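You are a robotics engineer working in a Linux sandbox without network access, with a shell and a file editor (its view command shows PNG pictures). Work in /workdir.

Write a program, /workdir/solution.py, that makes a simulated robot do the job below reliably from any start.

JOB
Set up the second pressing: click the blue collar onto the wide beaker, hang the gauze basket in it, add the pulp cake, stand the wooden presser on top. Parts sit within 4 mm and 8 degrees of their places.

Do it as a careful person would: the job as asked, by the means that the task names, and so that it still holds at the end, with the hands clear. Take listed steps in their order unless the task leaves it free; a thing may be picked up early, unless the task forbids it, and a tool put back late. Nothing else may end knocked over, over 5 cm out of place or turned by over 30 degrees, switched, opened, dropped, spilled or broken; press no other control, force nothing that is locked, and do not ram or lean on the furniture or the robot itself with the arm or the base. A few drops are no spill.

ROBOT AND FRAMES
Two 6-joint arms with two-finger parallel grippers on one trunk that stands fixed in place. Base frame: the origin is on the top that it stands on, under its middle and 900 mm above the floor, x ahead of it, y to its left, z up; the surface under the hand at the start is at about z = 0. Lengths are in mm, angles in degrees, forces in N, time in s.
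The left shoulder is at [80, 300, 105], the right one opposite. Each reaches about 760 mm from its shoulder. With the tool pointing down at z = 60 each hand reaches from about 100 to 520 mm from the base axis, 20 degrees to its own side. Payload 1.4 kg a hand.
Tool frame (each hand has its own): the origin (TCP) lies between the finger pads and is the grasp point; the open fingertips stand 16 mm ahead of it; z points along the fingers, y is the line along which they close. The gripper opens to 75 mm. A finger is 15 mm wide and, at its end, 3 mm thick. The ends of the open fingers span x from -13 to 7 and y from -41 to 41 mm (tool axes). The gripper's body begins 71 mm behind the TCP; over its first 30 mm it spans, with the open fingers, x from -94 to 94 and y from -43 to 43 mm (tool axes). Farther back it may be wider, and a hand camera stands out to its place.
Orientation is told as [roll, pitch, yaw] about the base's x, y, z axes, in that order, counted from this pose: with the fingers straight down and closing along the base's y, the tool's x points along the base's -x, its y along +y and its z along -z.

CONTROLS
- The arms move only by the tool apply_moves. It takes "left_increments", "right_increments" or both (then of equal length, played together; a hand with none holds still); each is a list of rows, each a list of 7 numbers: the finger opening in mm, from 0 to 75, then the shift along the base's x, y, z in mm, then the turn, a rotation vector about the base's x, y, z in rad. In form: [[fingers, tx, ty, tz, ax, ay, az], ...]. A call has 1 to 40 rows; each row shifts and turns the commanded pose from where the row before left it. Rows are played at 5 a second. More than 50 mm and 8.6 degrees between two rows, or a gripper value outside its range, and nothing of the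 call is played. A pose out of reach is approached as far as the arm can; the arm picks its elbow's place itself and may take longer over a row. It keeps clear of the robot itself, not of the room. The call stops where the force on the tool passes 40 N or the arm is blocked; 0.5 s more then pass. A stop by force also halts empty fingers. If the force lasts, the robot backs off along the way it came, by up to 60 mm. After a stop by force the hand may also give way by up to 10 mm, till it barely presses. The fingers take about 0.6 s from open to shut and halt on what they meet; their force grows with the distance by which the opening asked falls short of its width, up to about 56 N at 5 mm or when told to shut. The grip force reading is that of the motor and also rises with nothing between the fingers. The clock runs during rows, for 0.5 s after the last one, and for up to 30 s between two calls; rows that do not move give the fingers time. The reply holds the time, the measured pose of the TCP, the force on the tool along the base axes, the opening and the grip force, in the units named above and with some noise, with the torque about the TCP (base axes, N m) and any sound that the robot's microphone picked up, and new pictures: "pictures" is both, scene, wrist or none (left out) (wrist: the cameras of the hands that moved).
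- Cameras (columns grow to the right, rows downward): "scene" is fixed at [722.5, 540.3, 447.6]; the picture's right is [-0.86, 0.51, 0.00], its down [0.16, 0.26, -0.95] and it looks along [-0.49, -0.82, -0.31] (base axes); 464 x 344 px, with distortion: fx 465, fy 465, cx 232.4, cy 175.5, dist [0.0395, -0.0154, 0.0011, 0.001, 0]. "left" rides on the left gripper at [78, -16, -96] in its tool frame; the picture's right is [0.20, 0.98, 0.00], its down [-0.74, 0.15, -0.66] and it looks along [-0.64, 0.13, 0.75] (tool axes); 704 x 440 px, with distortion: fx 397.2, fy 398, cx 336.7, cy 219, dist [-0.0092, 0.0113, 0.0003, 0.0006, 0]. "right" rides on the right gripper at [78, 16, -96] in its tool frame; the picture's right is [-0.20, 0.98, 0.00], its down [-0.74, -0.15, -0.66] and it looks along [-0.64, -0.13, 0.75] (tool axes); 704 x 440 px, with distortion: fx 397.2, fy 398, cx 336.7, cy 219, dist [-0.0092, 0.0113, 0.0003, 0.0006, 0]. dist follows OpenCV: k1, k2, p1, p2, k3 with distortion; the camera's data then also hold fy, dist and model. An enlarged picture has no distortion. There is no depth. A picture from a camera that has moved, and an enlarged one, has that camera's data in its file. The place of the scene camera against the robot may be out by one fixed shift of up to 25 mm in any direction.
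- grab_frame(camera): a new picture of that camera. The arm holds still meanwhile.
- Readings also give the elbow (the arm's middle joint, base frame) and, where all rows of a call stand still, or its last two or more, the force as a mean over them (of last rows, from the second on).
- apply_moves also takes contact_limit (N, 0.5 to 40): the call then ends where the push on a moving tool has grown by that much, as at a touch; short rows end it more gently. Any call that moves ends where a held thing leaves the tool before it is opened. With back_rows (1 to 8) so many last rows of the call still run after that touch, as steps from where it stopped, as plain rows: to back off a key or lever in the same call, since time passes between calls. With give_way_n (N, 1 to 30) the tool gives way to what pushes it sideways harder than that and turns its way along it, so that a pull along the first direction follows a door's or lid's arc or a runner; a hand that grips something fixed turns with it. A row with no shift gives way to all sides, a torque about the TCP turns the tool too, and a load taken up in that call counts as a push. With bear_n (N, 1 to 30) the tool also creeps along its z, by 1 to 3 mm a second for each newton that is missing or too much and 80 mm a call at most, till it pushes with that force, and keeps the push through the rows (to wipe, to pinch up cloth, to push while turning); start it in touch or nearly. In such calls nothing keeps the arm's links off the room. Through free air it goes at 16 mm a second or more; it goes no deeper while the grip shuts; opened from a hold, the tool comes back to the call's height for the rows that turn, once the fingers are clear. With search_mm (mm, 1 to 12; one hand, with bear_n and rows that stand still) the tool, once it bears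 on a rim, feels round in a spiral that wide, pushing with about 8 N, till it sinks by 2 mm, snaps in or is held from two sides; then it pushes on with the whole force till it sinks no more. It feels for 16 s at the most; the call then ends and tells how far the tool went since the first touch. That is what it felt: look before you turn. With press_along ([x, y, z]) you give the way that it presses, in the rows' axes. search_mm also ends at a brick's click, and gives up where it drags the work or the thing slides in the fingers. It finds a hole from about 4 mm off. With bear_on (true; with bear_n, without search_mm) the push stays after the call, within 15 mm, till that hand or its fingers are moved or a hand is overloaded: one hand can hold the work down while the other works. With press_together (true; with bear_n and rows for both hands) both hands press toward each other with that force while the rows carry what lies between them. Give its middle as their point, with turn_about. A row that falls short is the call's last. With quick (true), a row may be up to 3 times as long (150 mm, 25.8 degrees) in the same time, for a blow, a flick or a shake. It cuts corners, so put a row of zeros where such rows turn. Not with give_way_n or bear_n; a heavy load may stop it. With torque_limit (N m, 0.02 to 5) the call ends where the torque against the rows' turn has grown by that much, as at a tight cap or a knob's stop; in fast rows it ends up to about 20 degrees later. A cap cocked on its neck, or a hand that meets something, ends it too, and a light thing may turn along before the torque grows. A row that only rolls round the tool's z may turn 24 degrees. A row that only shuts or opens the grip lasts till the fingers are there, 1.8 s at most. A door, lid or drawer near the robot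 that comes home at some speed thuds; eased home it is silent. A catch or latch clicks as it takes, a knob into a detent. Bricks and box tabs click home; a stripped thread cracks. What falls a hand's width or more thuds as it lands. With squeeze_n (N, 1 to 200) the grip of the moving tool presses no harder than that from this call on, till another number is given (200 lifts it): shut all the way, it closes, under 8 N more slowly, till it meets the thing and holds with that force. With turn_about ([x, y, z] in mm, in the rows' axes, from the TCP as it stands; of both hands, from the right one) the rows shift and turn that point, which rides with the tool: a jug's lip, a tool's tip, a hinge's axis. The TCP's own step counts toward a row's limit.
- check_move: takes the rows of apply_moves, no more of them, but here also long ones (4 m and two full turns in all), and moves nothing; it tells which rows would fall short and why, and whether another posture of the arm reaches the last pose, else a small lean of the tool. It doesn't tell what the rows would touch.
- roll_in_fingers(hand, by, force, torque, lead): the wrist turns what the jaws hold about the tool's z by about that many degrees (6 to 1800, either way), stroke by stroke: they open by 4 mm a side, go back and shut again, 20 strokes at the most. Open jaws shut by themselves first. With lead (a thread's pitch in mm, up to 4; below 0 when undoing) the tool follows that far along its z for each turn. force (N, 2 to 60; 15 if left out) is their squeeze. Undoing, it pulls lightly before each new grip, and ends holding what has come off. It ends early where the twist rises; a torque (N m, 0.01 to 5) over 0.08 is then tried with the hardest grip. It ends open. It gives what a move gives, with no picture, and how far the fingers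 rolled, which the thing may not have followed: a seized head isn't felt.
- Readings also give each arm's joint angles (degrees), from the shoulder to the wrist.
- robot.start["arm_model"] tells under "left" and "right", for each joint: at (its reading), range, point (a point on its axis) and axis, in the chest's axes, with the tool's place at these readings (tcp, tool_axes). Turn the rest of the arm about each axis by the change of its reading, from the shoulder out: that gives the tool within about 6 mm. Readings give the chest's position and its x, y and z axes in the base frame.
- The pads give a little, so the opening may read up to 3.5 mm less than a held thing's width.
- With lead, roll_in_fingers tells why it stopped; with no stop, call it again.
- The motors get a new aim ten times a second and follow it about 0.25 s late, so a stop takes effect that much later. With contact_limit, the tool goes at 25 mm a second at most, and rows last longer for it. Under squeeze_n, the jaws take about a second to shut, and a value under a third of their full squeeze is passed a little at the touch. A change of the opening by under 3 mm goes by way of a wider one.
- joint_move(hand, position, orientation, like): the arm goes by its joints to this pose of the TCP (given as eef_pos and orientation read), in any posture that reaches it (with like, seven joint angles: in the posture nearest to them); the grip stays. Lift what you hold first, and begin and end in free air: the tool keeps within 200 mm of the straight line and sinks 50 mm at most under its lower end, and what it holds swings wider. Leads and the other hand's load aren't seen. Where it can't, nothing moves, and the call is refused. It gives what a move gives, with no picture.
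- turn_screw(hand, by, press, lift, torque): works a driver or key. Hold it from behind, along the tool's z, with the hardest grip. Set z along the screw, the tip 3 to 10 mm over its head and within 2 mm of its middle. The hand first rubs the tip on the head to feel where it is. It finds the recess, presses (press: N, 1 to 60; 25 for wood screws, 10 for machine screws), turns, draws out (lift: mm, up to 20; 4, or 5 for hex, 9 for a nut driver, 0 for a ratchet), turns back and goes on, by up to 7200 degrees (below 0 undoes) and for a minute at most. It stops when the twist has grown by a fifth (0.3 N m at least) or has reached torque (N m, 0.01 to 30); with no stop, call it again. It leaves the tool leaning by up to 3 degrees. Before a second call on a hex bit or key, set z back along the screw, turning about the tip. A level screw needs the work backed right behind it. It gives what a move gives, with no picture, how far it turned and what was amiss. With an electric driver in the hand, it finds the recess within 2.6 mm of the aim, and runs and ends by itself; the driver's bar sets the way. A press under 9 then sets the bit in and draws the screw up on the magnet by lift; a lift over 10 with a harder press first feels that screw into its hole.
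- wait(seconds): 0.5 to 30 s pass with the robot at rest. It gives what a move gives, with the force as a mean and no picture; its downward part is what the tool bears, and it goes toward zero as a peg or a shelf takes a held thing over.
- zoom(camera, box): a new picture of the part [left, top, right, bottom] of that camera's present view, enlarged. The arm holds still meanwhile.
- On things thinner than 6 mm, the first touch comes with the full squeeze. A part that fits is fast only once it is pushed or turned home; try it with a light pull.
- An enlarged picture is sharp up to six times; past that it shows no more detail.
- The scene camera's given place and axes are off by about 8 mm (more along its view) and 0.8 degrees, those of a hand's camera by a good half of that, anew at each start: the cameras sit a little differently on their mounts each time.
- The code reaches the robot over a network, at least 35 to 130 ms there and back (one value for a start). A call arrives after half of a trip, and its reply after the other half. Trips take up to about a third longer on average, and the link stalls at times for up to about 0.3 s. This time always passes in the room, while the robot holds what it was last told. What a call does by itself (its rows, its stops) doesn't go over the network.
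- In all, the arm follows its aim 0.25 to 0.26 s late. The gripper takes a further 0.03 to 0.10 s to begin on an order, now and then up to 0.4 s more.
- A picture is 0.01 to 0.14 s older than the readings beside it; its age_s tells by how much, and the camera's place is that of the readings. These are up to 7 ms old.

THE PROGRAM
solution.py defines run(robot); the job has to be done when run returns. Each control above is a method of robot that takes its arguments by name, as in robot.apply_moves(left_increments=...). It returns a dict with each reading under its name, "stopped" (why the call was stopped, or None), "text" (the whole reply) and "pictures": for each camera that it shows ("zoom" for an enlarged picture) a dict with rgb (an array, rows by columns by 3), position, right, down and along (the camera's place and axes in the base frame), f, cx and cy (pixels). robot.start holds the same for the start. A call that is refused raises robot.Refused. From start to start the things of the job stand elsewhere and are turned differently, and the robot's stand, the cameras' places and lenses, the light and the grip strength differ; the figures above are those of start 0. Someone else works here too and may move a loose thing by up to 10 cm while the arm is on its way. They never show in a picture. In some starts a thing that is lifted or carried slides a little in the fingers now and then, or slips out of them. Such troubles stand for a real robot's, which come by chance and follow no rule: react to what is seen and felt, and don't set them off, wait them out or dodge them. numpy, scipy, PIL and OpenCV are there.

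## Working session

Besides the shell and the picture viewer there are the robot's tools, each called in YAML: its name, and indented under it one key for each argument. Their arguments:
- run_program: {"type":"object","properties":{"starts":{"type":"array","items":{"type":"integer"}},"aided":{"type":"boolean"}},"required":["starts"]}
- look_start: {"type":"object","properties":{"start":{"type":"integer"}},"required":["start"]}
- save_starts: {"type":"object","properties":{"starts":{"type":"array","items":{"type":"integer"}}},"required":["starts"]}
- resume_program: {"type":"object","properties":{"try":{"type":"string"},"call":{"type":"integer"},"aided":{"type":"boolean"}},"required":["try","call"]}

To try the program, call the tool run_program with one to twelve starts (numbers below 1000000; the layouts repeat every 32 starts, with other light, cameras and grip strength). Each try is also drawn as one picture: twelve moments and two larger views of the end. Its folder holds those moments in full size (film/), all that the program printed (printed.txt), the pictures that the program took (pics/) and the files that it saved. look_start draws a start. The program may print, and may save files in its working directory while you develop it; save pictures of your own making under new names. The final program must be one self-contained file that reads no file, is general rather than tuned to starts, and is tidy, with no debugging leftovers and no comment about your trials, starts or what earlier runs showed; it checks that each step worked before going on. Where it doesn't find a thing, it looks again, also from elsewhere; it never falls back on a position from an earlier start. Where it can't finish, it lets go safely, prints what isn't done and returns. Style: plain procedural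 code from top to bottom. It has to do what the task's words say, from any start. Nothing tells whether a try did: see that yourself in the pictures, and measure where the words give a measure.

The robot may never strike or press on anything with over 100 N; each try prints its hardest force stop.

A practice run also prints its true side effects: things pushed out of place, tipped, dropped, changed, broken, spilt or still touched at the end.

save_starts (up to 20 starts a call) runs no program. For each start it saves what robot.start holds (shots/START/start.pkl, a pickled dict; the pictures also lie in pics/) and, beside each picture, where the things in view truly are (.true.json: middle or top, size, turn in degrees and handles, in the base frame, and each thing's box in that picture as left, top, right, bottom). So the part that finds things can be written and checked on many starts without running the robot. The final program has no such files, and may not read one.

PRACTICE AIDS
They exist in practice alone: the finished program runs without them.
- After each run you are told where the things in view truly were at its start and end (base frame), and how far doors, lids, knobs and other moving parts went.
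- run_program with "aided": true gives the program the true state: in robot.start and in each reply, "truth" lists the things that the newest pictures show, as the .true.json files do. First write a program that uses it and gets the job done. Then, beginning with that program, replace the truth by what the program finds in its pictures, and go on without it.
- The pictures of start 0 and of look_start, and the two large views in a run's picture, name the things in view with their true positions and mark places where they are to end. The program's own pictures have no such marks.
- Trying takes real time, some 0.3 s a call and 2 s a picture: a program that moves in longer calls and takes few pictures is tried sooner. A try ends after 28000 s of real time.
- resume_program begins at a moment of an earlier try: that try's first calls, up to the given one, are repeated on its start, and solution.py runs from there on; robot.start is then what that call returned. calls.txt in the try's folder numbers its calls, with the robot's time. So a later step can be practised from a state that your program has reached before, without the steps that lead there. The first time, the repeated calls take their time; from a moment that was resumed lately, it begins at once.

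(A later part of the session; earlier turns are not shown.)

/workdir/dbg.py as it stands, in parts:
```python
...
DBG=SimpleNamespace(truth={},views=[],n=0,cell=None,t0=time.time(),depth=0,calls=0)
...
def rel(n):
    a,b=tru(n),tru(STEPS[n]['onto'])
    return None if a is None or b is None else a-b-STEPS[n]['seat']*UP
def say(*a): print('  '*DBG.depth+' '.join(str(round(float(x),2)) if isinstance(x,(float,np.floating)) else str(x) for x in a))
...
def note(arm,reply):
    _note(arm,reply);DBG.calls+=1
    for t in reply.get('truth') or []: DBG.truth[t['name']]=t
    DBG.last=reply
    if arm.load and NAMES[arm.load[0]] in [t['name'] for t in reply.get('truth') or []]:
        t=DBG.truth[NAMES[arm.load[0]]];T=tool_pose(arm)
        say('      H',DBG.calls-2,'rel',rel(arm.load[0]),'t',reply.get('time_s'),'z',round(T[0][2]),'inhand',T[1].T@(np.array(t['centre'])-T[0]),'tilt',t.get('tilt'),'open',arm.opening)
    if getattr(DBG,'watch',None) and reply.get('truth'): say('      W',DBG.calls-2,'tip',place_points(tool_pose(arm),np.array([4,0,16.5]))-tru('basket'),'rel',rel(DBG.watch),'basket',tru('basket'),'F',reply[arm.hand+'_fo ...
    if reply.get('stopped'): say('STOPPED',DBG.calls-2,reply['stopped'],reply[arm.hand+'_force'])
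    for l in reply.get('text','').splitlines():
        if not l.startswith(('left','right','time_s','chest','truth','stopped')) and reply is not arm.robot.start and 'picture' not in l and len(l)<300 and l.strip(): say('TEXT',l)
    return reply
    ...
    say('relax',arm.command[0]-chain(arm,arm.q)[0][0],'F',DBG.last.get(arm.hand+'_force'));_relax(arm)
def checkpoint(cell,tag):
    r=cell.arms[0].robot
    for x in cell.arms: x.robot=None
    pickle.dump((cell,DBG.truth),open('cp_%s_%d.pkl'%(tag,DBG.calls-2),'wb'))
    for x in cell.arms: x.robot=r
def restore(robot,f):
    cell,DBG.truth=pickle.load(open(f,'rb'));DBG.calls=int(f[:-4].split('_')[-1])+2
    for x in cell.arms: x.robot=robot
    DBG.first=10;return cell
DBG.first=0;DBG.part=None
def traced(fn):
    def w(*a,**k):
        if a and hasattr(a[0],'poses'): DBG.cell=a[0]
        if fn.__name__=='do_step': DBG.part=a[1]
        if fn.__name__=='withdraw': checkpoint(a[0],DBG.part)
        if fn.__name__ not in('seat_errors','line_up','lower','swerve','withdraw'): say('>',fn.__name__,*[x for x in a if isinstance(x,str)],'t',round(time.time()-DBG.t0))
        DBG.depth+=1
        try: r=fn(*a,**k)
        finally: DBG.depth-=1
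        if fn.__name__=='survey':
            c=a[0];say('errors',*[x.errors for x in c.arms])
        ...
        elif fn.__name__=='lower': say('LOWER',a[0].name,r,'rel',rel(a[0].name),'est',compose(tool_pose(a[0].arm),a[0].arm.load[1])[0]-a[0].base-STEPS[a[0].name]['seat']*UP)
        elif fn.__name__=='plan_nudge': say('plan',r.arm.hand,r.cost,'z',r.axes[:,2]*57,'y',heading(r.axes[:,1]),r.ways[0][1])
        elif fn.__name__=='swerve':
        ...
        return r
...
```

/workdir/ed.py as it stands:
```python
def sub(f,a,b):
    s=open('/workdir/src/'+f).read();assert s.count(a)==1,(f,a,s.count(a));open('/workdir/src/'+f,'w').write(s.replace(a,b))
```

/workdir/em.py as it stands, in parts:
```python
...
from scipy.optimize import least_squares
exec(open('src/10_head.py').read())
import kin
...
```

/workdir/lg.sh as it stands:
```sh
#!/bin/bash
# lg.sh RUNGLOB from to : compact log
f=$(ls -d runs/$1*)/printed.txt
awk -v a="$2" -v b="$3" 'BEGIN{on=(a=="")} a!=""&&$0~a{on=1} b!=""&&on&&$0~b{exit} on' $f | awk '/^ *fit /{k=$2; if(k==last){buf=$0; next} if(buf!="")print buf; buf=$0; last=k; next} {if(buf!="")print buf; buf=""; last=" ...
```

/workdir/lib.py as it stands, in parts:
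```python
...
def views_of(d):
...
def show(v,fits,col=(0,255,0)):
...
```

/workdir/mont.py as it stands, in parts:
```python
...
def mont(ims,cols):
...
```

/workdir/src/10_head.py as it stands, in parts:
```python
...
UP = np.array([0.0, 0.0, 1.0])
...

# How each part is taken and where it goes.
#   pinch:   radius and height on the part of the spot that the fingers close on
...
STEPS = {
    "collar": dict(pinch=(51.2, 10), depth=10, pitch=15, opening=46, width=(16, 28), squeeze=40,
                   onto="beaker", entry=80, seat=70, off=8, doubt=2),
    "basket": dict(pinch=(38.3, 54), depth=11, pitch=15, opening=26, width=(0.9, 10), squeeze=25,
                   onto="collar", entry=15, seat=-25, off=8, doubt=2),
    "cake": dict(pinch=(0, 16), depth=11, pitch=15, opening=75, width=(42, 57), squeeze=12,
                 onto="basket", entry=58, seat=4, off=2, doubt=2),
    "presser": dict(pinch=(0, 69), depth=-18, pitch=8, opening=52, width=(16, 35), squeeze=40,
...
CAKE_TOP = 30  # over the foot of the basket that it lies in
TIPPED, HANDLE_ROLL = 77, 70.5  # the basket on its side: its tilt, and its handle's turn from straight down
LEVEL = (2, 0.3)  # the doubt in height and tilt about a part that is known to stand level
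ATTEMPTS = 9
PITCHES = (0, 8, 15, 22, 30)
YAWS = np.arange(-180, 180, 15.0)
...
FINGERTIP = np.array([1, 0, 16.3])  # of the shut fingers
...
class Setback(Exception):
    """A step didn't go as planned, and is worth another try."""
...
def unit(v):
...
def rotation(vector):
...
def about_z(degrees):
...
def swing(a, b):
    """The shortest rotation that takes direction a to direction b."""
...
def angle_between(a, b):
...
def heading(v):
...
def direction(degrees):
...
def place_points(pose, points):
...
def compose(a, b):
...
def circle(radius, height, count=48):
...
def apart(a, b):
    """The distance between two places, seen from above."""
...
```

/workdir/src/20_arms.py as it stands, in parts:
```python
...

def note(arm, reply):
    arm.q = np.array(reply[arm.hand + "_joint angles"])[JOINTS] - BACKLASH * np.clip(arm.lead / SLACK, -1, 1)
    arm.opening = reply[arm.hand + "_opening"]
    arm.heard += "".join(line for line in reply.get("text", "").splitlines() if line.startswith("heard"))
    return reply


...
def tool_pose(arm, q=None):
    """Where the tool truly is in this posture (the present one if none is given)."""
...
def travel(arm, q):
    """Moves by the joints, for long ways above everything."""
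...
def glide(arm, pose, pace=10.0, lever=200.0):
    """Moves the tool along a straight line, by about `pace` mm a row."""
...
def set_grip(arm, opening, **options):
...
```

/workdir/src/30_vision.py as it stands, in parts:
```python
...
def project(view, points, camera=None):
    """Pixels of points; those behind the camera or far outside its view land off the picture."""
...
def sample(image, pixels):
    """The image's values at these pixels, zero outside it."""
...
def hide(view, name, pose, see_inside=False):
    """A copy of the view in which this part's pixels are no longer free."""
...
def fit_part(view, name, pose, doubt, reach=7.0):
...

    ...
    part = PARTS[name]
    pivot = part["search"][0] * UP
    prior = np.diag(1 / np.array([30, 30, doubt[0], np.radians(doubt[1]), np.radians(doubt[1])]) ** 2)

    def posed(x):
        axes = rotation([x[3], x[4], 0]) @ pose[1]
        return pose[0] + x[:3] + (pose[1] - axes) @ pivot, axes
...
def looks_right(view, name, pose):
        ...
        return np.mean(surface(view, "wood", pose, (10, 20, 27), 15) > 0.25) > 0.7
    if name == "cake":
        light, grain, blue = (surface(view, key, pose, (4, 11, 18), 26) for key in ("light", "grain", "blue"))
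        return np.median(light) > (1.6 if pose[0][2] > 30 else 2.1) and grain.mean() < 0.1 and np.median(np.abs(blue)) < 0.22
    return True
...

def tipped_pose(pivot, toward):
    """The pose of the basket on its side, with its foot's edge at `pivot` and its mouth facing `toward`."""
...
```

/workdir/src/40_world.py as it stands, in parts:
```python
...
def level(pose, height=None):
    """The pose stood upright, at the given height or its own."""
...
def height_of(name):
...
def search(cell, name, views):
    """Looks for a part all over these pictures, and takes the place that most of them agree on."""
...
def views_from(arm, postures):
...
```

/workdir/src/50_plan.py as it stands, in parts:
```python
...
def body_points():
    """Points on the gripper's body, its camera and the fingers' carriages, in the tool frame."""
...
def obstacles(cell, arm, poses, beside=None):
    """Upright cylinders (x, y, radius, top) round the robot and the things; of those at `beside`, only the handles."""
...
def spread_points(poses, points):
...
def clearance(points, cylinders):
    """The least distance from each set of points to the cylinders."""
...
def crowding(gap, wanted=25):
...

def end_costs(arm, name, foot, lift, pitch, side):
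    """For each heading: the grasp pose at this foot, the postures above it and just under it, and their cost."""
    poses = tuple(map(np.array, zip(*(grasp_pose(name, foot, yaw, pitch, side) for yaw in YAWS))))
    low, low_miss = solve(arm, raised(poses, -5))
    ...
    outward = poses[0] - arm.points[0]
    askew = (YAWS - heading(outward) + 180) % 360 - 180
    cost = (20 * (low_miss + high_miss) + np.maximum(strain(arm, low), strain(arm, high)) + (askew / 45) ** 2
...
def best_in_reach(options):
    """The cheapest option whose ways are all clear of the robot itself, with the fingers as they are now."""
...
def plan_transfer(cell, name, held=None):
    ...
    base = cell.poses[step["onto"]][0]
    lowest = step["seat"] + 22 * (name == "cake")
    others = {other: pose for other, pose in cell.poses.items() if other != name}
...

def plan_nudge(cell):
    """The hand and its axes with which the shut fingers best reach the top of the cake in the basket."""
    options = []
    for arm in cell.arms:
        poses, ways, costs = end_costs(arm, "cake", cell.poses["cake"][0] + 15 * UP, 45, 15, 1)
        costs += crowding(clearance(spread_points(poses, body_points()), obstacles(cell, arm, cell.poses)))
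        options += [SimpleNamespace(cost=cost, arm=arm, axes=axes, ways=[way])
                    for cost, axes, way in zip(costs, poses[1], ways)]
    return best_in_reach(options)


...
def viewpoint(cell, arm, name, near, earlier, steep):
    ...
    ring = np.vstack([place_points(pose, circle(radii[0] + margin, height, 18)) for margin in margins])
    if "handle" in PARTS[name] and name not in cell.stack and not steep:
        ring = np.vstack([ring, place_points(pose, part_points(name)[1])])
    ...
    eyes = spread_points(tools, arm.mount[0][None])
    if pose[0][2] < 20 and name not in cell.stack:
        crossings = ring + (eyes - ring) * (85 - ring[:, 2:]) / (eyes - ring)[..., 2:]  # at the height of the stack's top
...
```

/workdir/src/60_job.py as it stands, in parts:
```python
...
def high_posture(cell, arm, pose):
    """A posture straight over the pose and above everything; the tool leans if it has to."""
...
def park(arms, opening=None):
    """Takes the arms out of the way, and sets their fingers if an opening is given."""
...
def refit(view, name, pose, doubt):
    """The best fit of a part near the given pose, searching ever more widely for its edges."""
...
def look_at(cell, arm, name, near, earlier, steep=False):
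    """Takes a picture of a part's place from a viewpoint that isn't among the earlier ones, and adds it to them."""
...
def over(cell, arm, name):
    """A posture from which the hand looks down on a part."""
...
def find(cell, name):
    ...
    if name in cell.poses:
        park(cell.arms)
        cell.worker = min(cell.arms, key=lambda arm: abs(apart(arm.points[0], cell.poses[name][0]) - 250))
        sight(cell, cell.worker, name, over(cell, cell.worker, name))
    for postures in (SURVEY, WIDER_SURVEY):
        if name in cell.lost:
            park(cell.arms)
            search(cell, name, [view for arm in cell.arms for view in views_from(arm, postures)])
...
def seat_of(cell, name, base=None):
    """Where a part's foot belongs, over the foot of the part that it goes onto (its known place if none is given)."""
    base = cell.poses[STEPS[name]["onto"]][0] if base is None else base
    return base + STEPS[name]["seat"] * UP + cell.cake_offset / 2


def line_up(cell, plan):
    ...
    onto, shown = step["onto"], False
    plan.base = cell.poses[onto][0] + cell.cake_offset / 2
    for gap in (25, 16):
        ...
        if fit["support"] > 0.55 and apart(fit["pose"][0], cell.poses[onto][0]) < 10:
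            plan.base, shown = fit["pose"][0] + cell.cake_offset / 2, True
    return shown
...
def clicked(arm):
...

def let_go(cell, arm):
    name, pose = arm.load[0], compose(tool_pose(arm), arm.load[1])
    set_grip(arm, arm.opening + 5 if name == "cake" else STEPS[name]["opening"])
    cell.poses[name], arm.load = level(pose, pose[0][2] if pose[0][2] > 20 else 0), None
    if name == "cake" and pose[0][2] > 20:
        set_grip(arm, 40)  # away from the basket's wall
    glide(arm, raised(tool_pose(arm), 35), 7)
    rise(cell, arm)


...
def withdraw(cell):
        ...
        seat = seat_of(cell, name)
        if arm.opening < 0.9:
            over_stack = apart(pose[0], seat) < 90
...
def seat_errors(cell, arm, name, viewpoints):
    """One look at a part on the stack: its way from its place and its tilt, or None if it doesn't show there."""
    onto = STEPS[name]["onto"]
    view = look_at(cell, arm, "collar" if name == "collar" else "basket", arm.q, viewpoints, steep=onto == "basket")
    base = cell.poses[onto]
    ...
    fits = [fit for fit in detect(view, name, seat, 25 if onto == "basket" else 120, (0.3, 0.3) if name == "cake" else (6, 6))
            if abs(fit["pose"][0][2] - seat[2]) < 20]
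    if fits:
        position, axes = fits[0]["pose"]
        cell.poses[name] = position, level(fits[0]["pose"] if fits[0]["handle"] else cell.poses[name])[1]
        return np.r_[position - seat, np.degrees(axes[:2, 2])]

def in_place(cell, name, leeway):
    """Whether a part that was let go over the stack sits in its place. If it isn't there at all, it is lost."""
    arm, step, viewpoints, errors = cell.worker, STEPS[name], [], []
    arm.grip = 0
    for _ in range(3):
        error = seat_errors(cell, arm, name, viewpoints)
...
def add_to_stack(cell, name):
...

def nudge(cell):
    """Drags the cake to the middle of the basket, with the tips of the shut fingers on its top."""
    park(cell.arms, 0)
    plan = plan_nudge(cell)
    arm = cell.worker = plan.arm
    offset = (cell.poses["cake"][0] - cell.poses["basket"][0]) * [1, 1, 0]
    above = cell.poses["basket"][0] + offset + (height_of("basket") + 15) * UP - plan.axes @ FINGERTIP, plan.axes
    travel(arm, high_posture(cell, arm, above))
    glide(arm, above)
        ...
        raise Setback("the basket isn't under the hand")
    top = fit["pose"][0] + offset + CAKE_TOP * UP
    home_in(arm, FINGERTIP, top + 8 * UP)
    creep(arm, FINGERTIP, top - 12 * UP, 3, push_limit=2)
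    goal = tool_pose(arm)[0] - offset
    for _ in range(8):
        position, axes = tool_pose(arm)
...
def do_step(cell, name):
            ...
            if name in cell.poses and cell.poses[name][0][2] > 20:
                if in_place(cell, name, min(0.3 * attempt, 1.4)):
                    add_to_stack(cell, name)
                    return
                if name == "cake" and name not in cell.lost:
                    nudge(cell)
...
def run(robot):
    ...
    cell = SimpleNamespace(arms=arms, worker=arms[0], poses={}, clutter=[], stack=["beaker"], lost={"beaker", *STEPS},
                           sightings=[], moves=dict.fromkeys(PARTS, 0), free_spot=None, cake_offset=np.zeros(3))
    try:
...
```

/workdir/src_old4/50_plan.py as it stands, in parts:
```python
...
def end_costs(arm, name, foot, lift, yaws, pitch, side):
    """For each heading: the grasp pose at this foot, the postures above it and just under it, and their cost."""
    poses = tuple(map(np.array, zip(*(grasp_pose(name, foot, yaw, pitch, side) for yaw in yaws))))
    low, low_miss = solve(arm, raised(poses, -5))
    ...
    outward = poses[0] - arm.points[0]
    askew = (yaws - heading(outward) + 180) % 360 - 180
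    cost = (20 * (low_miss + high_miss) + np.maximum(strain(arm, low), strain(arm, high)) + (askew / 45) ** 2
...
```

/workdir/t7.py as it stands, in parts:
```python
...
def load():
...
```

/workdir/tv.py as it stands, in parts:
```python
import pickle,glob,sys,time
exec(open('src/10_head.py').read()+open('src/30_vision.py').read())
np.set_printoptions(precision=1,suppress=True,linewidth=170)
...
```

View /workdir/v/a.png

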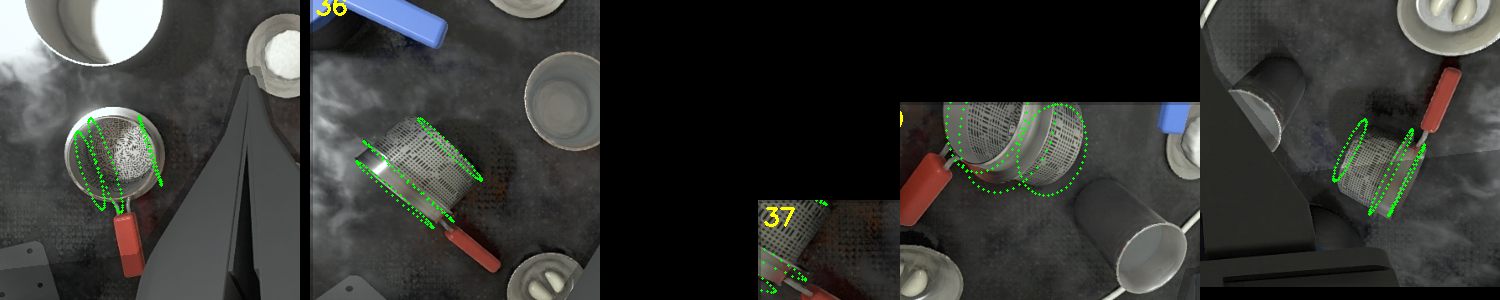

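```bash
cd /workdir && python3 - <<'EOF'
from ed import sub
s=open('src/30_vision.py').read()
s=s[:s.index('def tipped_pose')]+'''def tipped_pose(guess):
    """The pose of the basket on its side; the guess gives its foot's x and y, its mouth's heading and its handle's side."""
    axes = about_z(guess[2]) @ rotation([0, np.radians(TIPPED), 0]) @ about_z(guess[3] * HANDLE_ROLL)
    return np.array([guess[0], guess[1], 35.4]), axes


def match_tipped(view, guesses):
    """How well a picture shows the gauze and the red handle of the basket on its side, for each guess; 1 at best."""
    def top_of_wall(*heights):
        return np.vstack([circle(38, height, 24)[8:17] for height in heights])

    def along_handle(radii, *heights):
        return np.array([radius * direction(HANDLE_ROLL) + height * UP for radius in radii for height in heights])

    def share(feature, points):
        x, y, toward, side = guesses.T[..., None]
        ahead, across, height = place_points(tipped_pose(np.zeros(4)), np.vstack(points)).T[..., None]
        pixels = project(view, np.stack([x, y, 0 * x], -1) + ahead * direction(toward)
                         + across * direction(toward + 90 * side) + height * UP)
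        return (np.clip(sample(view[feature], pixels) / 0.6, 0, 1) * sample(view["free"], pixels)).mean(1)

    beside_wall = [[0, y, z] for y in (-46, 46) for z in (8, 16, 24, 32)]
    gauze = share("grain", [top_of_wall(5, 20, 37)]) - share("grain", [top_of_wall(-6, 50), beside_wall])
    handle = (share("red", [along_handle(range(62, 115, 10), 49, 55)])
              - share("red", [along_handle((50, 125), 49, 55), along_handle((65, 110), 41, 63)]))
    return np.maximum(gauze, 0) * handle


def spot_tipped(view):
    """The score and the pose of the best match for the basket on its side, tried from everything that is red."""
    ahead, across, height = place_points(tipped_pose([0, 0, 0, 1]), np.array([87, 0, 52]))
    ticks = np.arange(-380, 380, 5.0)
    grid = np.stack(np.meshgrid(ticks + view["camera"][0][0], ticks + view["camera"][0][1], height), -1)[:, :, 0]
    pixels = project(view, grid)
    reds = grid[sample(view["red"], pixels) * sample(view["free"], pixels) > 0.5]
    guesses = np.array([[*(red - ahead * direction(toward) - across * direction(toward + 90 * side))[:2], toward, side]
                        for red in reds[::1 + len(reds) // 150] for toward in YAWS for side in (1, -1)] + [[0, 0, 0, 1]])
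    random = np.random.default_rng(0)
    for spread in (5, 3, 1.5, 0.7):
        best = guesses[np.argsort(-match_tipped(view, guesses))[:20]]
        guesses = np.vstack([best, best.repeat(100, 0) + spread * random.normal(size=(100 * len(best), 4)) * [1, 1, 1, 0]])
    return match_tipped(view, best[:1])[0], tipped_pose(best[0])


'''
open('src/30_vision.py','w').write(s)

# planning
sub('50_plan.py','''def end_costs(arm, name, foot, lift, pitch, side):''','''def end_costs(arm, name, foot, lift, pitch, side, yaws=YAWS):''')
sub('50_plan.py','''pitch, side) for yaw in YAWS))))''','''pitch, side) for yaw in yaws))))''')
sub('50_plan.py','''askew = (YAWS - heading''','''askew = (yaws - heading''')
sub('50_plan.py','''def plan_nudge(cell):
    """The hand and its axes with which the shut fingers best reach the top of the cake in the basket."""
    options = []
    for arm in cell.arms:
        poses, ways, costs = end_costs(arm, "cake", cell.poses["cake"][0] + 15 * UP, 45, 15, 1)
        costs += crowding(clearance(spread_points(poses, body_points()), obstacles(cell, arm, cell.poses)))
        options += [SimpleNamespace(cost=cost, arm=arm, axes=axes, ways=[way])
                    for cost, axes, way in zip(costs, poses[1], ways)]
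    return best_in_reach(options)
''','''def plan_touch(cell, spot, yaws):
    """The hand and its axes with which the fingertips best reach a spot from above."""
    options = []
    for arm in cell.arms:
        for pitch in PITCHES:
            poses, ways, costs = end_costs(arm, "cake", spot - 11 * UP, 45, pitch, 1, yaws)
            costs += crowding(clearance(spread_points(poses, body_points()), obstacles(cell, arm, cell.poses)))
            options += [SimpleNamespace(cost=cost + ((pitch - 15) / 3) ** 2, arm=arm, axes=axes, ways=[way])
                        for cost, axes, way in zip(costs, poses[1], ways)]
    return best_in_reach(options)
''')

# job
sub('60_job.py','''            park(cell.arms)
            search(cell, name, [view for arm in cell.arms for view in views_from(arm, postures)])
''','''            park(cell.arms)
            views = [view for arm in cell.arms for view in views_from(arm, postures)]
            search(cell, name, views)
            if name == "basket" and name in cell.lost and stand_up(cell, views):
                raise Setback("it had fallen over")
''')
sub('60_job.py','''def nudge(cell):''','''def stand_up(cell, views):
    """If these pictures show the basket on its side, tips it back with two fingertips on the edge of its foot."""
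    score, pose = max(map(spot_tipped, views), key=lambda match: match[0])
    if score < 0.25:
        return False
    cell.poses["basket"], toward = pose, heading(pose[1][:, 2])
    park(cell.arms, 36)
    plan = plan_touch(cell, pose[0] - 30 * direction(toward), toward + np.array([0, 180]))
    arm = cell.worker = plan.arm
    score, pose = spot_tipped(look_at(cell, arm, "basket", over(cell, arm, "basket"), [], steep=True))
    if score < 0.45 or plan.cost > 100:
        return False
    along = direction(heading(pose[1][:, 2]))
    edge = pose[0] * [1, 1, 0] + 8 * along  # on which the basket rests
    above = edge - 6 * along + 90 * UP - plan.axes @ FINGERTIP, plan.axes
    travel(arm, high_posture(cell, arm, above))
    glide(arm, above)
    for back, height in TIPPING_PATH:
        glide(arm, (edge - back * along + height * UP - plan.axes @ FINGERTIP, plan.axes), 4)
    cell.poses["basket"] = level(pose, 0)
    return True


def nudge(cell):''')
sub('10_head.py','LEVEL = (2','TIPPING_PATH = [(6, 66), (18, 63), (30, 57), (38, 45), (42, 32), (55, 32), (62, 100)]\nLEVEL = (2')
sub('60_job.py','''    plan = plan_nudge(cell)
    arm = cell.worker = plan.arm
    offset = (cell.poses["cake"][0] - cell.poses["basket"][0]) * [1, 1, 0]
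    above = cell.poses["basket"][0] + offset + (height_of("basket") + 15) * UP - plan.axes @ FINGERTIP, plan.axes
''','''    top = cell.poses["cake"][0] * [1, 1, 0] + (cell.poses["basket"][0][2] + CAKE_TOP) * UP
    way_home = (seat_of(cell, "cake") - top) * [1, 1, 0]
    plan = plan_touch(cell, top, YAWS)
    arm = cell.worker = plan.arm
    above = top + 43 * UP - plan.axes @ FINGERTIP, plan.axes
''')
sub('60_job.py','''    top = fit["pose"][0] + offset + CAKE_TOP * UP
''','''    top = top + fit["pose"][0] - cell.poses["basket"][0]
''')
sub('60_job.py','''    goal = tool_pose(arm)[0] - offset
''','''    goal = tool_pose(arm)[0] + way_home + 1.2 * unit(way_home)  # the cake trails the fingers a little
''')
sub('60_job.py','cell.cake_offset / 2\n\n','np.mean(cell.middles, 0)\n\n')
sub('60_job.py','''    """Where a part's foot belongs, over the foot of the part that it goes onto (its known place if none is given)."""
''','''    """Where a part's foot belongs, given the foot of the part that it goes onto (or its known place).

    The parts under it have some play, so it goes in between their middles.
    """
''')
sub('60_job.py','cell.poses[onto][0] + cell.cake_offset / 2','cell.poses[onto][0] + np.mean(cell.middles, 0)')
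sub('60_job.py','fit["pose"][0] + cell.cake_offset / 2','fit["pose"][0] + np.mean(cell.middles, 0)')
sub('60_job.py','''    if name == "cake":
        cell.cake_offset = (cell.poses[name][0] - seat) * [1, 1, 0]
''','''    offset = (cell.poses[name][0] - cell.poses[onto][0]) * [1, 1, 0]
    if name != "collar":
        cell.middles.append(-offset if name == "basket" else offset)  # all are counted from the basket's
''')
sub('60_job.py','cake_offset=np.zeros(3))','middles=[np.zeros(3)])')
sub('60_job.py','''arm.q, viewpoints, steep=onto == "basket")''','''arm.q, viewpoints, steep=name != "collar")''')
sub('50_plan.py',''' and name not in cell.stack and not steep:''',''' and name not in cell.stack:''')
sub('60_job.py','''            if abs(fit["pose"][0][2] - seat[2]) < 20]
    if fits:
        position, axes = fits[0]["pose"]
''','''            if abs(fit["pose"][0][2] - seat[2]) < 20 and fit["score"] > 0.8 * (name == "basket")]
    if fits:
        position, axes = fits[0]["pose"]
        if name == "basket":
            collar = refit(hide(view, name, fits[0]["pose"]), onto, base, LEVEL)
            seat = seat_of(cell, name, collar["pose"][0]) if collar["support"] > 0.6 else seat
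''')
sub('10_head.py','seat=4, off=2, doubt=2)','seat=6, off=1.8, doubt=2)')
sub('50_plan.py','22 * (name == "cake")','20 * (name == "cake")')
sub('10_head.py','width=(0.9, 10)','width=(EMPTY, 10)')
sub('10_head.py','# How each part is taken','EMPTY = 1.5  # the opening under which shut fingers hold nothing\n\n# How each part is taken')
sub('60_job.py','if arm.opening < 0.9:','if arm.opening < EMPTY:')
sub('10_head.py','ATTEMPTS = 9','ATTEMPTS = 14')
sub('60_job.py','''    onto = STEPS[name]["onto"]
    for attempt in range(ATTEMPTS):''','''    onto, leeway = STEPS[name]["onto"], 0.0
    for _ in range(ATTEMPTS):''')
sub('60_job.py','''min(0.3 * attempt, 1.4)):
                    add_to_stack(cell, name)
                    return
''','''leeway):
                    add_to_stack(cell, name)
                    return
                leeway = min(leeway + 0.2, 1.2)
''')
sub('60_job.py','''    name, pose = arm.load[0], compose(tool_pose(arm), arm.load[1])
    set_grip(arm, arm.opening + 5 if name == "cake" else STEPS[name]["opening"])
    cell.poses[name], arm.load = level(pose, pose[0][2] if pose[0][2] > 20 else 0), None
    if name == "cake" and pose[0][2] > 20:
        set_grip(arm, 40)  # away from the basket's wall
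''','''    name = arm.load[0]
    set_grip(arm, arm.opening + 5 if name == "cake" else STEPS[name]["opening"])
    if unload(cell, arm) and name == "cake":
        set_grip(arm, 40)  # away from the basket's wall
''')
sub('60_job.py','''def let_go(cell, arm):''','''def unload(cell, arm):
    """Notes that the load is out of the hand and somewhere under it; returns whether that is on the stack."""
    name, pose = arm.load[0], compose(tool_pose(arm), arm.load[1])
    seat = seat_of(cell, name)
    on_stack = apart(pose[0], seat) < 70
    cell.poses[name], arm.load = level(pose, seat[2] if on_stack else 0), None
    if not on_stack:
        cell.lost.add(name)
    return on_stack


def let_go(cell, arm):''')
sub('60_job.py','''        name, pose = arm.load[0], compose(tool_pose(arm), arm.load[1])
        seat = seat_of(cell, name)
        if arm.opening < EMPTY:
            over_stack = apart(pose[0], seat) < 90
            cell.poses[name], arm.load = level(pose, seat[2] if over_stack else 0), None
            if not over_stack:
                cell.lost.add(name)
        elif name == "collar" and clicked(arm):''','''        if arm.opening < EMPTY:
            unload(cell, arm)
        elif arm.load[0] == "collar" and clicked(arm):''')
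s=open('dbg.py').read()
s=s.replace("'plan_nudge'","'plan_touch'").replace("'nudge','plan_touch')","'nudge','plan_touch','stand_up')")
s=s.replace("a-b-STEPS[n]['seat']*UP","a-b-STEPS[n]['seat']*UP+2*UP*(n=='cake')")
s=s.replace("""    if reply.get('stopped')""","""    if getattr(DBG,'tipwatch',None) and reply.get('truth'): t=DBG.truth['gauze basket'];say('      T',DBG.calls-2,'tip',place_points(tool_pose(arm),FINGERTIP),t['centre'],'yaw',t['yaw'],'tilt',t['tilt'],'F',reply[arm.hand+'_force'],'tumbler',DBG.truth.get('steel tumbler',{}).get('centre'))
    if reply.get('stopped')""")
s=s.replace("""        if fn.__name__=='do_step'""","""        if fn.__name__=='stand_up': checkpoint(a[0],'up');DBG.tipwatch=True
        if fn.__name__=='withdraw': DBG.tipwatch=False
        if fn.__name__=='do_step'""")
s=s.replace("""def checkpoint(""","""_spot=spot_tipped
def spot_tipped(v):
    r=_spot(v)
    if r[0]>.2: say('tipped',v.get('id'),r[0],r[1][0],heading(r[1][1][:,2]))
    return r
def checkpoint(""")
s=s.replace("DBG.first=10;return cell","""if not hasattr(cell,'middles'): cell.middles=[np.zeros(3)]
    DBG.first=10;return cell""")
open('dbg.py','w').write(s)
EOF
sed -i 's/^    try:\n        for name in steps/XX/' res.py; python3 res.py 036_start226 basket_84 "steps=['basket']"
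```

```text
036_start226 call 93
```

resume_program:
  try: "036_start226"
  call: 93
  aided: true

```text
start 226: the program ran to its end; ended at 380 s after 77 calls; force stops 0; side effects: none; picture: runs/037_start226/film.png
truly, at the start (base frame, mm): wide steel beaker middle [228.0, 15.0, 40.0], turned -90.0 degrees; gauze basket middle [200.0, -159.0, 30.0], turned -93.0 degrees; pulp cake middle [394.0, -64.0, 15.0], turned -94.0 degrees; wooden presser middle [345.0, 45.0, 39.0], turned -90.0 degrees; blue collar middle [195.0, 201.0, 8.0], turned -92.0 degrees; strainer middle [446.0, 206.0, 76.0], turned -140.0 degrees; coconut pulp middle [514.0, 258.0, 67.0]; steel tumbler middle [344.0, -187.0, 53.0], turned -90.0 degrees; steel pot middle [513.0, 261.0, 50.0], turned -90.0 degrees; mixer cord middle [497.0, -223.0, 18.0]; square bowl middle [341.0, 417.0, 32.0], turned -78.0 degrees; kitchen scale tare button middle [545.0, -364.0, 19.0], slid to -0.0 (shut 0.0, open 2.0); garlic bowl middle [220.0, -330.0, 12.0], turned -90.0 degrees; chilli paste bowl middle [235.0, 397.0, 18.0], turned -90.0 degrees; square plate middle [296.0, 456.0, 8.0], turned -85.0 degrees; steel saucer middle [394.0, -64.0, 4.0], turned -94.0 degrees
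truly, at the end (base frame, mm): wide steel beaker middle [228.0, 15.0, 40.0], turned -90.0 degrees; gauze basket middle [214.0, -193.0, 32.0], turned -90.0 degrees; pulp cake middle [394.0, -64.0, 15.0], turned -94.0 degrees; wooden presser middle [345.0, 45.0, 39.0], turned -90.0 degrees; blue collar middle [245.0, -13.0, 78.0], turned -59.0 degrees; chilli paste bowl middle [235.0, 397.0, 18.0], turned -90.0 degrees; garlic bowl middle [220.0, -330.0, 12.0], turned -90.0 degrees; steel tumbler middle [344.0, -187.0, 53.0], turned -90.0 degrees; mixer plug middle [260.0, -573.0, 210.0], turned -180.0 degrees; square bowl middle [341.0, 417.0, 32.0], turned -78.0 degrees; strainer middle [446.0, 206.0, 76.0], turned -140.0 degrees; socket switch middle [182.0, -580.0, 209.0], turned to 8.0 degrees (shut -8.0, open 8.0); square plate middle [296.0, 456.0, 8.0], turned -85.0 degrees; coconut pulp middle [514.0, 258.0, 67.0]; steel pot middle [513.0, 261.0, 50.0], turned -90.0 degrees; mixer cord middle [497.0, -223.0, 18.0]
truly, parts that move: kitchen scale tare button slides from 0 (shut) to 2 (open) mm: -0 at the start, -0 to -0 on the way, -0 at the end; mixer speed dial turns from 0 (shut) to 105 (open) degrees: -0 at the start, -0 to -0 on the way, -0 at the end; mixer reset button slides from 0 (shut) to 3 (open) mm: -0 at the start, -0 to -0 on the way, -0 at the end; socket switch turns from -8 (shut) to 8 (open) degrees: 8 at the start, 8 to 8 on the way, 8 at the end
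```

```bash
cd /workdir; ./lg.sh 037_start226 | grep -v "^ [WH]" | cut -c1-150 | head -60; ls runs/037_start226
```

```text
> do_step basket t 233
 > find basket t 236
 > sight basket t 243
 view 10 call 88 tcp [177.8 -155.9 152.2] open 1.0 F [1.3, -1.4, 1.6] 0.1 basket [214. -157.5 -44. ] t77
 view 11 call 90 tcp [154.4 -197.1 151.8] open 1.0 F [1.8, 0.6, 1.6] 0.1 basket [214. -157.5 -44. ] t77
 view 12 call 92 tcp [196.5 -188.5 143.9] open 1.0 F [-3.6, 1.0, -2.6] 0.2 basket [214. -157.5 -44. ] t77
 view 13 call 94 tcp [155.1 -85.9 165.6] open 1.0 F [-0.2, -2.5, -2.6] 0.0 basket [214. -157.5 -44. ] t77
 < sight False
 MISS 96 [2. -0.4 0.9 -1.1 0.2 3. ] F [0.8, 0.7, 2.1]
 view 14 call 97 tcp [144.8 88.9 274.8] open 0.3 F [0.7, 0.2, 2.5] 17.8 basket [214. -157.5 -44. ] t77
 view 15 call 99 tcp [320.1 88.4 299. ] open 0.3 F [-2.8, 0.2, -4.2] 18.1 basket [214. -157.5 -44. ] t77
 view 16 call 101 tcp [309.3 218.7 295.7] open 0.3 F [1.4, -0.1, 3.3] 17.5 basket [214. -157.5 -44. ] t77
 view 17 call 103 tcp [284. 269.1 224.8] open 0.3 F [1.8, 0.6, 2.6] 17.8 basket [214. -157.5 -44. ] t77
 view 18 call 106 tcp [134.6 -77.1 280.3] open 1.0 F [2.2, -0.2, 2.4] 0.0 basket [214. -157.5 -44. ] t77
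 view 19 call 108 tcp [318.1 -78.8 309.3] open 1.0 F [-3.0, 0.3, -4.4] 0.0 basket [214. -157.5 -44. ] t77
 MISS 109 [0.8 0.8 -0.3 0.3 0.8 2. ] F [1.8, 0.3, 2.2]
 view 20 call 110 tcp [307.9 -220.1 307.5] open 1.0 F [1.6, 1.3, 1.3] 0.1 basket [214. -157.5 -44. ] t77
 view 21 call 112 tcp [289.4 -269.6 241.2] open 1.0 F [1.6, -0.5, 2.0] 0.1 basket [214. -157.5 -44. ] t77
 > stand_up t 350
 tipped 19 0.23 [544.8 10. 35.4] -48.57
 tipped 20 0.7 [245.5 -158.7 35.4] -176.59
 T 114 tip [264.4 303.3 242. ] [214.0, -193.0, 32.0] yaw -90.0 tilt 77 F [0.3, -1.9, -0.4] tumbler [344.0, -187.0, 53.0]
 T 115 tip [258.4 -301.8 256.6] [214.0, -193.0, 32.0] yaw -90.0 tilt 77 F [0.6, 1.5, -0.5] tumbler [344.0, -187.0, 53.0]
 > plan_touch t 361
 plan right 4.3 z [14.7 0.9 -55.1] y 93.41 [32.6 -3.3 125.5 46.6 96.3 27.8]
 T 116 tip [216.1 -169.4 124.6] [214.0, -193.0, 32.0] yaw -90.0 tilt 77 F [0.4, -0.8, 1.3] tumbler [344.0, -187.0, 53.0]
 T 117 tip [215.6 -169.2 124.8] [214.0, -193.0, 32.0] yaw -90.0 tilt 77 F [0.3, -1.1, 1.3] tumbler [344.0, -187.0, 53.0]
 view 22 call 117 tcp [218.7 -170.7 140.8] open 35.8 F [0.3, -1.1, 1.3] 0.0 basket [214. -157.5 -44. ] t77
 tipped 22 0.37 [248.9 -163.7 35.4] -177.97
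 < stand_up False
 T 118 tip [258.9 -298.3 257.5] [214.0, -193.0, 32.0] yaw -90.0 tilt 77 F [-0.3, 0.9, -1.5] tumbler [344.0, -187.0, 53.0]
 T 119 tip [275.4 332.1 256.1] [214.0, -193.0, 32.0] yaw -90.0 tilt 77 F [0.1, 0.3, 2.3] tumbler [344.0, -187.0, 53.0]
 MISS 119 [-2.4 0.4 0.5 -0.5 -1.8 -2.1] F [0.1, 0.3, 2.3]
 T 120 tip [275.3 332.2 255.6] [214.0, -193.0, 32.0] yaw -90.0 tilt 77 F [0.2, 0.8, 3.6] tumbler [344.0, -187.0, 53.0]
 view 23 call 120 tcp [267.2 326.4 268.5] open 0.1 F [0.2, 0.8, 3.6] 0.0 basket [214. -157.5 -44. ] t77
 T 121 tip [353.3 364. 251.9] [214.0, -193.0, 32.0] yaw -90.0 tilt 77 F [-1.8, -0.4, -4.1] tumbler [344.0, -187.0, 53.0]
 T 122 tip [353.4 364.1 251.4] [214.0, -193.0, 32.0] yaw -90.0 tilt 77 F [-2.1, -1.2, -3.3] tumbler [344.0, -187.0, 53.0]
 view 24 call 122 tcp [346.9 357.5 264.9] open 0.1 F [-2.1, -1.2, -3.3] 0.0 basket [214. -157.5 -44. ] t77
 T 123 tip [261.6 134.1 275.6] [214.0, -193.0, 32.0] yaw -90.0 tilt 77 F [2.1, 1.1, 2.9] tumbler [344.0, -187.0, 53.0]
 T 124 tip [261.6 134.1 275.6] [214.0, -193.0, 32.0] yaw -90.0 tilt 77 F [2.2, 0.6, 2.7] tumbler [344.0, -187.0, 53.0]
 view 25 call 124 tcp [259.5 144.6 288. ] open 0.1 F [2.2, 0.6, 2.7] 0.0 basket [214. -157.5 -44. ] t77
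 T 125 tip [265.8 148.1 259.8] [214.0, -193.0, 32.0] yaw -90.0 tilt 77 F [0.4, -0.2, 2.8] tumbler [344.0, -187.0, 53.0]
 T 126 tip [266.1 148.4 259.8] [214.0, -193.0, 32.0] yaw -90.0 tilt 77 F [2.2, 0.3, 2.3] tumbler [344.0, -187.0, 53.0]
 view 26 call 126 tcp [256.3 152.1 272.3] open 0.1 F [2.2, 0.3, 2.3] 0.1 basket [214. -157.5 -44. ] t77
 T 127 tip [186.3 166.5 261.2] [214.0, -193.0, 32.0] yaw -90.0 tilt 77 F [-0.7, -1.4, -2.8] tumbler [344.0, -187.0, 53.0]
 T 128 tip [185.8 166.6 261.1] [214.0, -193.0, 32.0] yaw -90.0 tilt 77 F [-0.5, -1.6, -2.6] tumbler [344.0, -187.0, 53.0]
 view 27 call 128 tcp [180.1 172.5 275.2] open 0.1 F [-0.5, -1.6, -2.6] 0.1 basket [214. -157.5 -44. ] t77
 T 129 tip [194.2 91.6 204.2] [214.0, -193.0, 32.0] yaw -90.0 tilt 77 F [-0.3, 2.9, -3.6] tumbler [344.0, -187.0, 53.0]
 T 130 tip [193.6 91.3 204.2] [214.0, -193.0, 32.0] yaw -90.0 tilt 77 F [-1.7, 2.7, -3.1] tumbler [344.0, -187.0, 53.0]
 view 28 call 130 tcp [192.4 93.3 220.4] open 0.1 F [-1.7, 2.7, -3.1] 0.1 basket [214. -157.5 -44. ] t77
 T 131 tip [323.6 371.5 270.7] [214.0, -193.0, 32.0] yaw -90.0 tilt 77 F [1.5, -1.9, 2.8] tumbler [344.0, -187.0, 53.0]
 T 132 tip [323.6 371.4 270.8] [214.0, -193.0, 32.0] yaw -90.0 tilt 77 F [2.9, -1.3, 2.0] tumbler [344.0, -187.0, 53.0]
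 view 29 call 132 tcp [316.7 368.2 285.2] open 0.1 F [2.9, -1.3, 2.0] 0.0 basket [214. -157.5 -44. ] t77
 T 133 tip [258.7 301.5 241.6] [214.0, -193.0, 32.0] yaw -90.0 tilt 77 F [0.7, -0.5, 2.6] tumbler [344.0, -187.0, 53.0]
 T 134 tip [274.1 -336.8 270.4] [214.0, -193.0, 32.0] yaw -90.0 tilt 77 F [0.7, 0.5, 2.3] tumbler [344.0, -187.0, 53.0]
 T 135 tip [274.2 -336.8 270.5] [214.0, -193.0, 32.0] yaw -90.0 tilt 77 F [0.9, -0.2, 2.2] tumbler [344.0, -187.0, 53.0]
 view 30 call 135 tcp [265.1 -330.8 282.7] open 0.0 F [0.9, -0.2, 2.2] 14.1 basket [214. -157.5 -44. ] t77
 T 136 tip [354.4 -366.7 270.1] [214.0, -193.0, 32.0] yaw -90.0 tilt 77 F [-2.8, 0.9, -3.0] tumbler [344.0, -187.0, 53.0]
 T 137 tip [354.6 -367.3 270.2] [214.0, -193.0, 32.0] yaw -90.0 tilt 77 F [-3.2, 0.3, -2.9] tumbler [344.0, -187.0, 53.0]
 view 31 call 137 tcp [346.7 -360.4 282.6] open 0.0 F [-3.2, 0.3, -2.9] 14.4 basket [214. -157.5 -44. ] t77
calls.txt
cp_basket_152.pkl
cp_basket_84.pkl
cp_up_113.pkl
cp_up_148.pkl
dv
film
film.png
pics
printed.txt
solution.py
views.pkl
```

```bash
cd /workdir && ./lg.sh 037_start226 | grep -E "tipped|stand_up|Giving" ; cat > t12.py <<'EOF'
from lib import *
from mont import mont
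V,A=views_of(glob.glob('runs/'+sys.argv[1]+'*')[0]);ims=[]
for v in V:
    if v['id'] not in map(int,sys.argv[2].split(',')): continue
    s,P=spot_tipped(v);print(v['id'],round(s,2),P[0],heading(P[1][:,2]),v['camera'][0])
    im=show(v,[])
    for r,z in((36,0),(47,43),(38.6,58)):
        for x in project(v,place_points(P,circle(r,z))): cv2.circle(im,(int(x[0]),int(x[1])),1,(0,255,0),-1)
    ims+=[im,cv2.cvtColor(np.clip(v['grain']*255,0,255).astype(np.uint8),cv2.COLOR_GRAY2BGR)]
cv2.imwrite('v/a.png',mont([cv2.resize(i,None,fx=.55,fy=.55,interpolation=cv2.INTER_AREA) for i in ims],4))
EOF
python3 t12.py 037_start226 10,11,12,22
```

```text
 > stand_up t 350
 tipped 19 0.23 [544.8 10. 35.4] -48.57
 tipped 20 0.7 [245.5 -158.7 35.4] -176.59
 tipped 22 0.37 [248.9 -163.7 35.4] -177.97
 < stand_up False
 > stand_up t 487
 tipped 25 0.24 [472.7 221.5 35.4] 173.58
 tipped 27 0.24 [483.2 31.7 35.4] 157.14
 tipped 28 0.2 [456.2 8.4 35.4] 149.69
 tipped 32 0.27 [245.8 -152. 35.4] -179.35
 tipped 34 0.36 [251.1 -168.3 35.4] -178.91
 tipped 36 0.22 [241. -161.8 35.4] -178.35
 tipped 37 0.4 [248.4 -163.2 35.4] -178.0
 < stand_up False
10 0.26 [ 202.3 -144.4   35.4] -148.94377419366606 [  91.9 -190.3  236.2]
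11 0.09 [ 295.4 -277.6   35.4] 87.81586317017043 [  65.9 -261.6  211.8]
12 0.16 [ 255.6 -159.2   35.4] 177.2228248112016 [ 109.4 -241.2  216.2]
22 0.37 [ 248.9 -163.7   35.4] -177.97177122898003 [ 155.3 -150.9  246.6]
```

View /workdir/v/a.png

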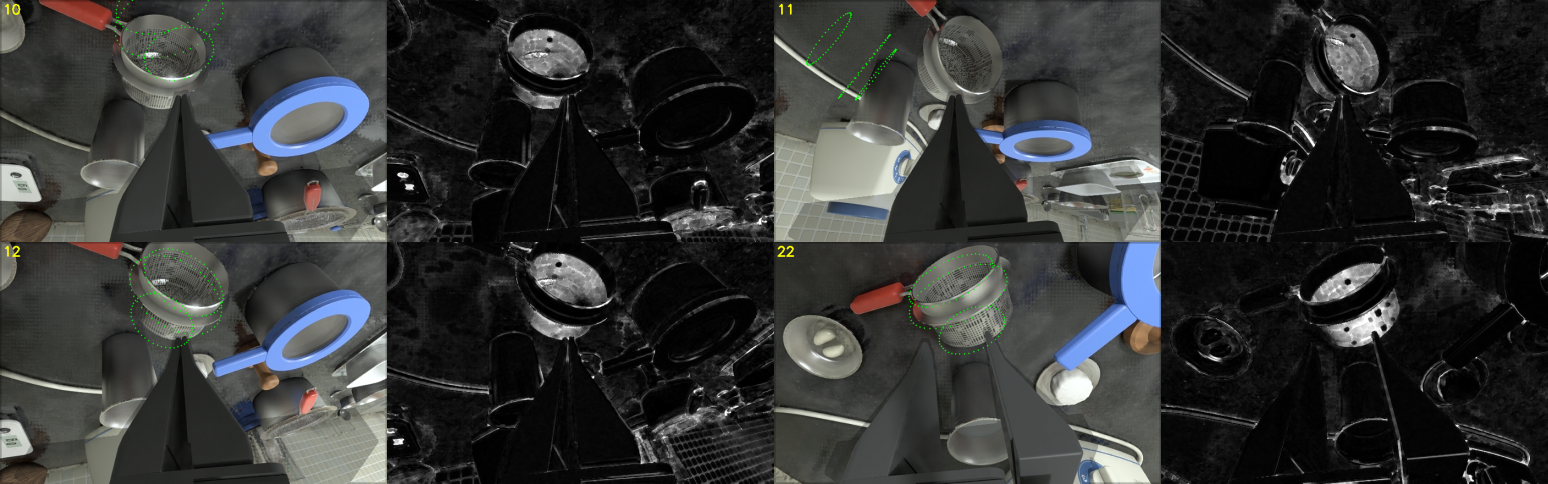

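```bash
cd /workdir && python3 - <<'EOF'
from ed import sub
sub('30_vision.py','''    pivot = part["search"][0] * UP
''','''    pivot, hinges = part["search"][0] * UP, swing(UP, pose[1][:, 2])[:, :2]
''')
sub('30_vision.py','rotation([x[3], x[4], 0]) @ pose[1]','rotation(hinges @ x[3:]) @ pose[1]')
sub('20_arms.py' if 'def note' in open('src/20_arms.py').read() else '10_head.py','''    arm.opening = reply[arm.hand + "_opening"]
''','''    arm.opening, arm.squeeze = reply[arm.hand + "_opening"], reply[arm.hand + "_gripper_force"]
''')
sub('60_job.py','if arm.opening < EMPTY:','if arm.opening < EMPTY or arm.squeeze < 3:')
EOF
cat > t13.py <<'EOF'
from lib import *
for d in sys.argv[1:]:
  V,A=views_of(glob.glob('runs/'+d+'*')[0])
  for v in V:
    t=v['truth']['gauze basket']
    if t['tilt']<60: continue
    s,P=spot_tipped(v)
    if s<.15: continue
    best=None
    for side in(1,-1):
        h=t['yaw']-85.5*side;foot=np.array(t['centre'])-31.9*direction(np.array(h))-33.5*direction(np.array(h+90*side));foot[2]=35.4
        if abs((h-heading(P[1][:,2])+180)%360-180)<40 and apart(foot,P[0])<40: best=foot,h
    if best is None: print(v['id'],'false',round(s,2));continue
    f=refit(v,'basket',P,(2,3));eye=P[1].T@(v['camera'][0]-P[0]-43*P[1][:,2])
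    def e(P): 
        top=place_points(P,np.zeros(3))+36*unit(UP-P[1][:,2]*P[1][2,2])-(best[0]+36*np.r_[-np.cos(np.radians(77))*direction(np.array(best[1]))[:2],np.sin(np.radians(77))])
        return about_z(-best[1])@top,round((heading(P[1][:,2])-best[1]+180)%360-180)
    print(v['id'],round(s,2),'elev',round(90-angle_between(eye,UP)),'tmpl',*e(P),'fit',round(f['support'],2),round(f['seen'],2),*e(f['pose']),'tilt',round(angle_between(f['pose'][1][:,2],UP)))
EOF
python3 t13.py 036_start226 037_start226
```

```text
23 0.2 elev 18 tmpl [-1.8  8.6 -0. ] -4 fit 0.78 1.0 [-2.6  1.2  2.5] 0 tilt 76
24 false 0.19
26 false 0.16
27 false 0.19
29 0.23 elev 23 tmpl [-5.4  8.  -0. ] -1 fit 0.75 0.65 [-4.2  4.3  2.5] -1 tilt 77
31 false 0.17
32 false 0.17
35 0.22 elev -5 tmpl [ 1.8 -6.8 -0. ] 0 fit 0.61 1.0 [-1.2  1.7 -7. ] -1 tilt 71
36 0.7 elev -1 tmpl [ 2.5  4.1 -0. ] -2 fit 0.68 1.0 [-0.8 -3.1 -0.7] 2 tilt 77
37 0.18 elev -5 tmpl [ 5.9  1.6 -0. ] 2 fit 0.44 0.33 [6.9 5.  1.1] 5 tilt 78
40 false 0.22
41 false 0.2
42 false 0.24
43 false 0.21
47 0.19 elev 6 tmpl [-2.3 -5.4 -0. ] -2 fit 0.7 1.0 [-3.6 -1.4 -0.2] 0 tilt 76
49 0.39 elev 35 tmpl [-5.7 10.5 -0. ] -3 fit 0.79 0.54 [-2.6  2.  -1.9] 1 tilt 76
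51 0.25 elev 4 tmpl [ 2.3  6.1 -0. ] -2 fit 0.72 0.33 [-0.4  2.6 -4.2] -2 tilt 73
10 false 0.26
12 0.16 elev 39 tmpl [-12.2   4.1  -0. ] -7 fit 0.46 1.0 [-9.2  2.   2.2] -5 tilt 84
13 false 0.4
15 false 0.18
16 false 0.17
19 false 0.23
20 0.7 elev 0 tmpl [-2.2  1.9 -0. ] -1 fit 0.64 1.0 [-3.5 -7.3  0.2] 1 tilt 77
22 0.37 elev 27 tmpl [-5.2  7.4 -0. ] -2 fit 0.73 1.0 [-2.2  0.   1. ] 0 tilt 75
25 false 0.24
26 false 0.18
27 false 0.24
28 false 0.2
32 0.27 elev 7 tmpl [-3.  -4.4 -0. ] -4 fit 0.67 1.0 [-4.7 -0.5 -0.5] 0 tilt 76
34 0.36 elev 36 tmpl [-7.  12.2 -0. ] -3 fit 0.73 0.53 [-3.   2.6 -1.5] 0 tilt 76
36 0.22 elev 2 tmpl [ 2.6  4.9 -0. ] -3 fit 0.81 0.3 [-1.   3.6 -4.3] -3 tilt 73
37 0.4 elev 25 tmpl [-4.7  6.9 -0. ] -3 fit 0.73 0.77 [-2.5  0.9  0.1] 0 tilt 75
```

```bash
cd /workdir && python3 - <<'EOF'
from ed import sub
sub('60_job.py','''    score, pose = spot_tipped(look_at(cell, arm, "basket", over(cell, arm, "basket"), [], steep=True))
    if score < 0.45 or plan.cost > 100:
        return False
''','''    view = look_at(cell, arm, "basket", over(cell, arm, "basket"), [], steep=True)
    fit = max((refit(view, "basket", guess, (2, 3)) for guess in (pose, spot_tipped(view)[1])), key=lambda fit: fit["support"])
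    if fit["support"] < 0.55 or apart(fit["pose"][0], pose[0]) > 30 or plan.cost > 100:
        return False
    pose = fit["pose"]
''')
s=open('dbg.py').read().replace("if fn.__name__=='stand_up': checkpoint(a[0],'up');DBG.tipwatch=True","if fn.__name__=='stand_up': DBG.tipwatch=True").replace("        if fn.__name__=='survey':","        if fn.__name__=='stand_up': DBG.tipwatch=False\n        if fn.__name__=='survey':");open('dbg.py','w').write(s)
EOF
python3 res.py 036_start226 basket_84 "steps=['basket'];globals()['ATTEMPTS']=2"
```

```text
036_start226 call 93
```

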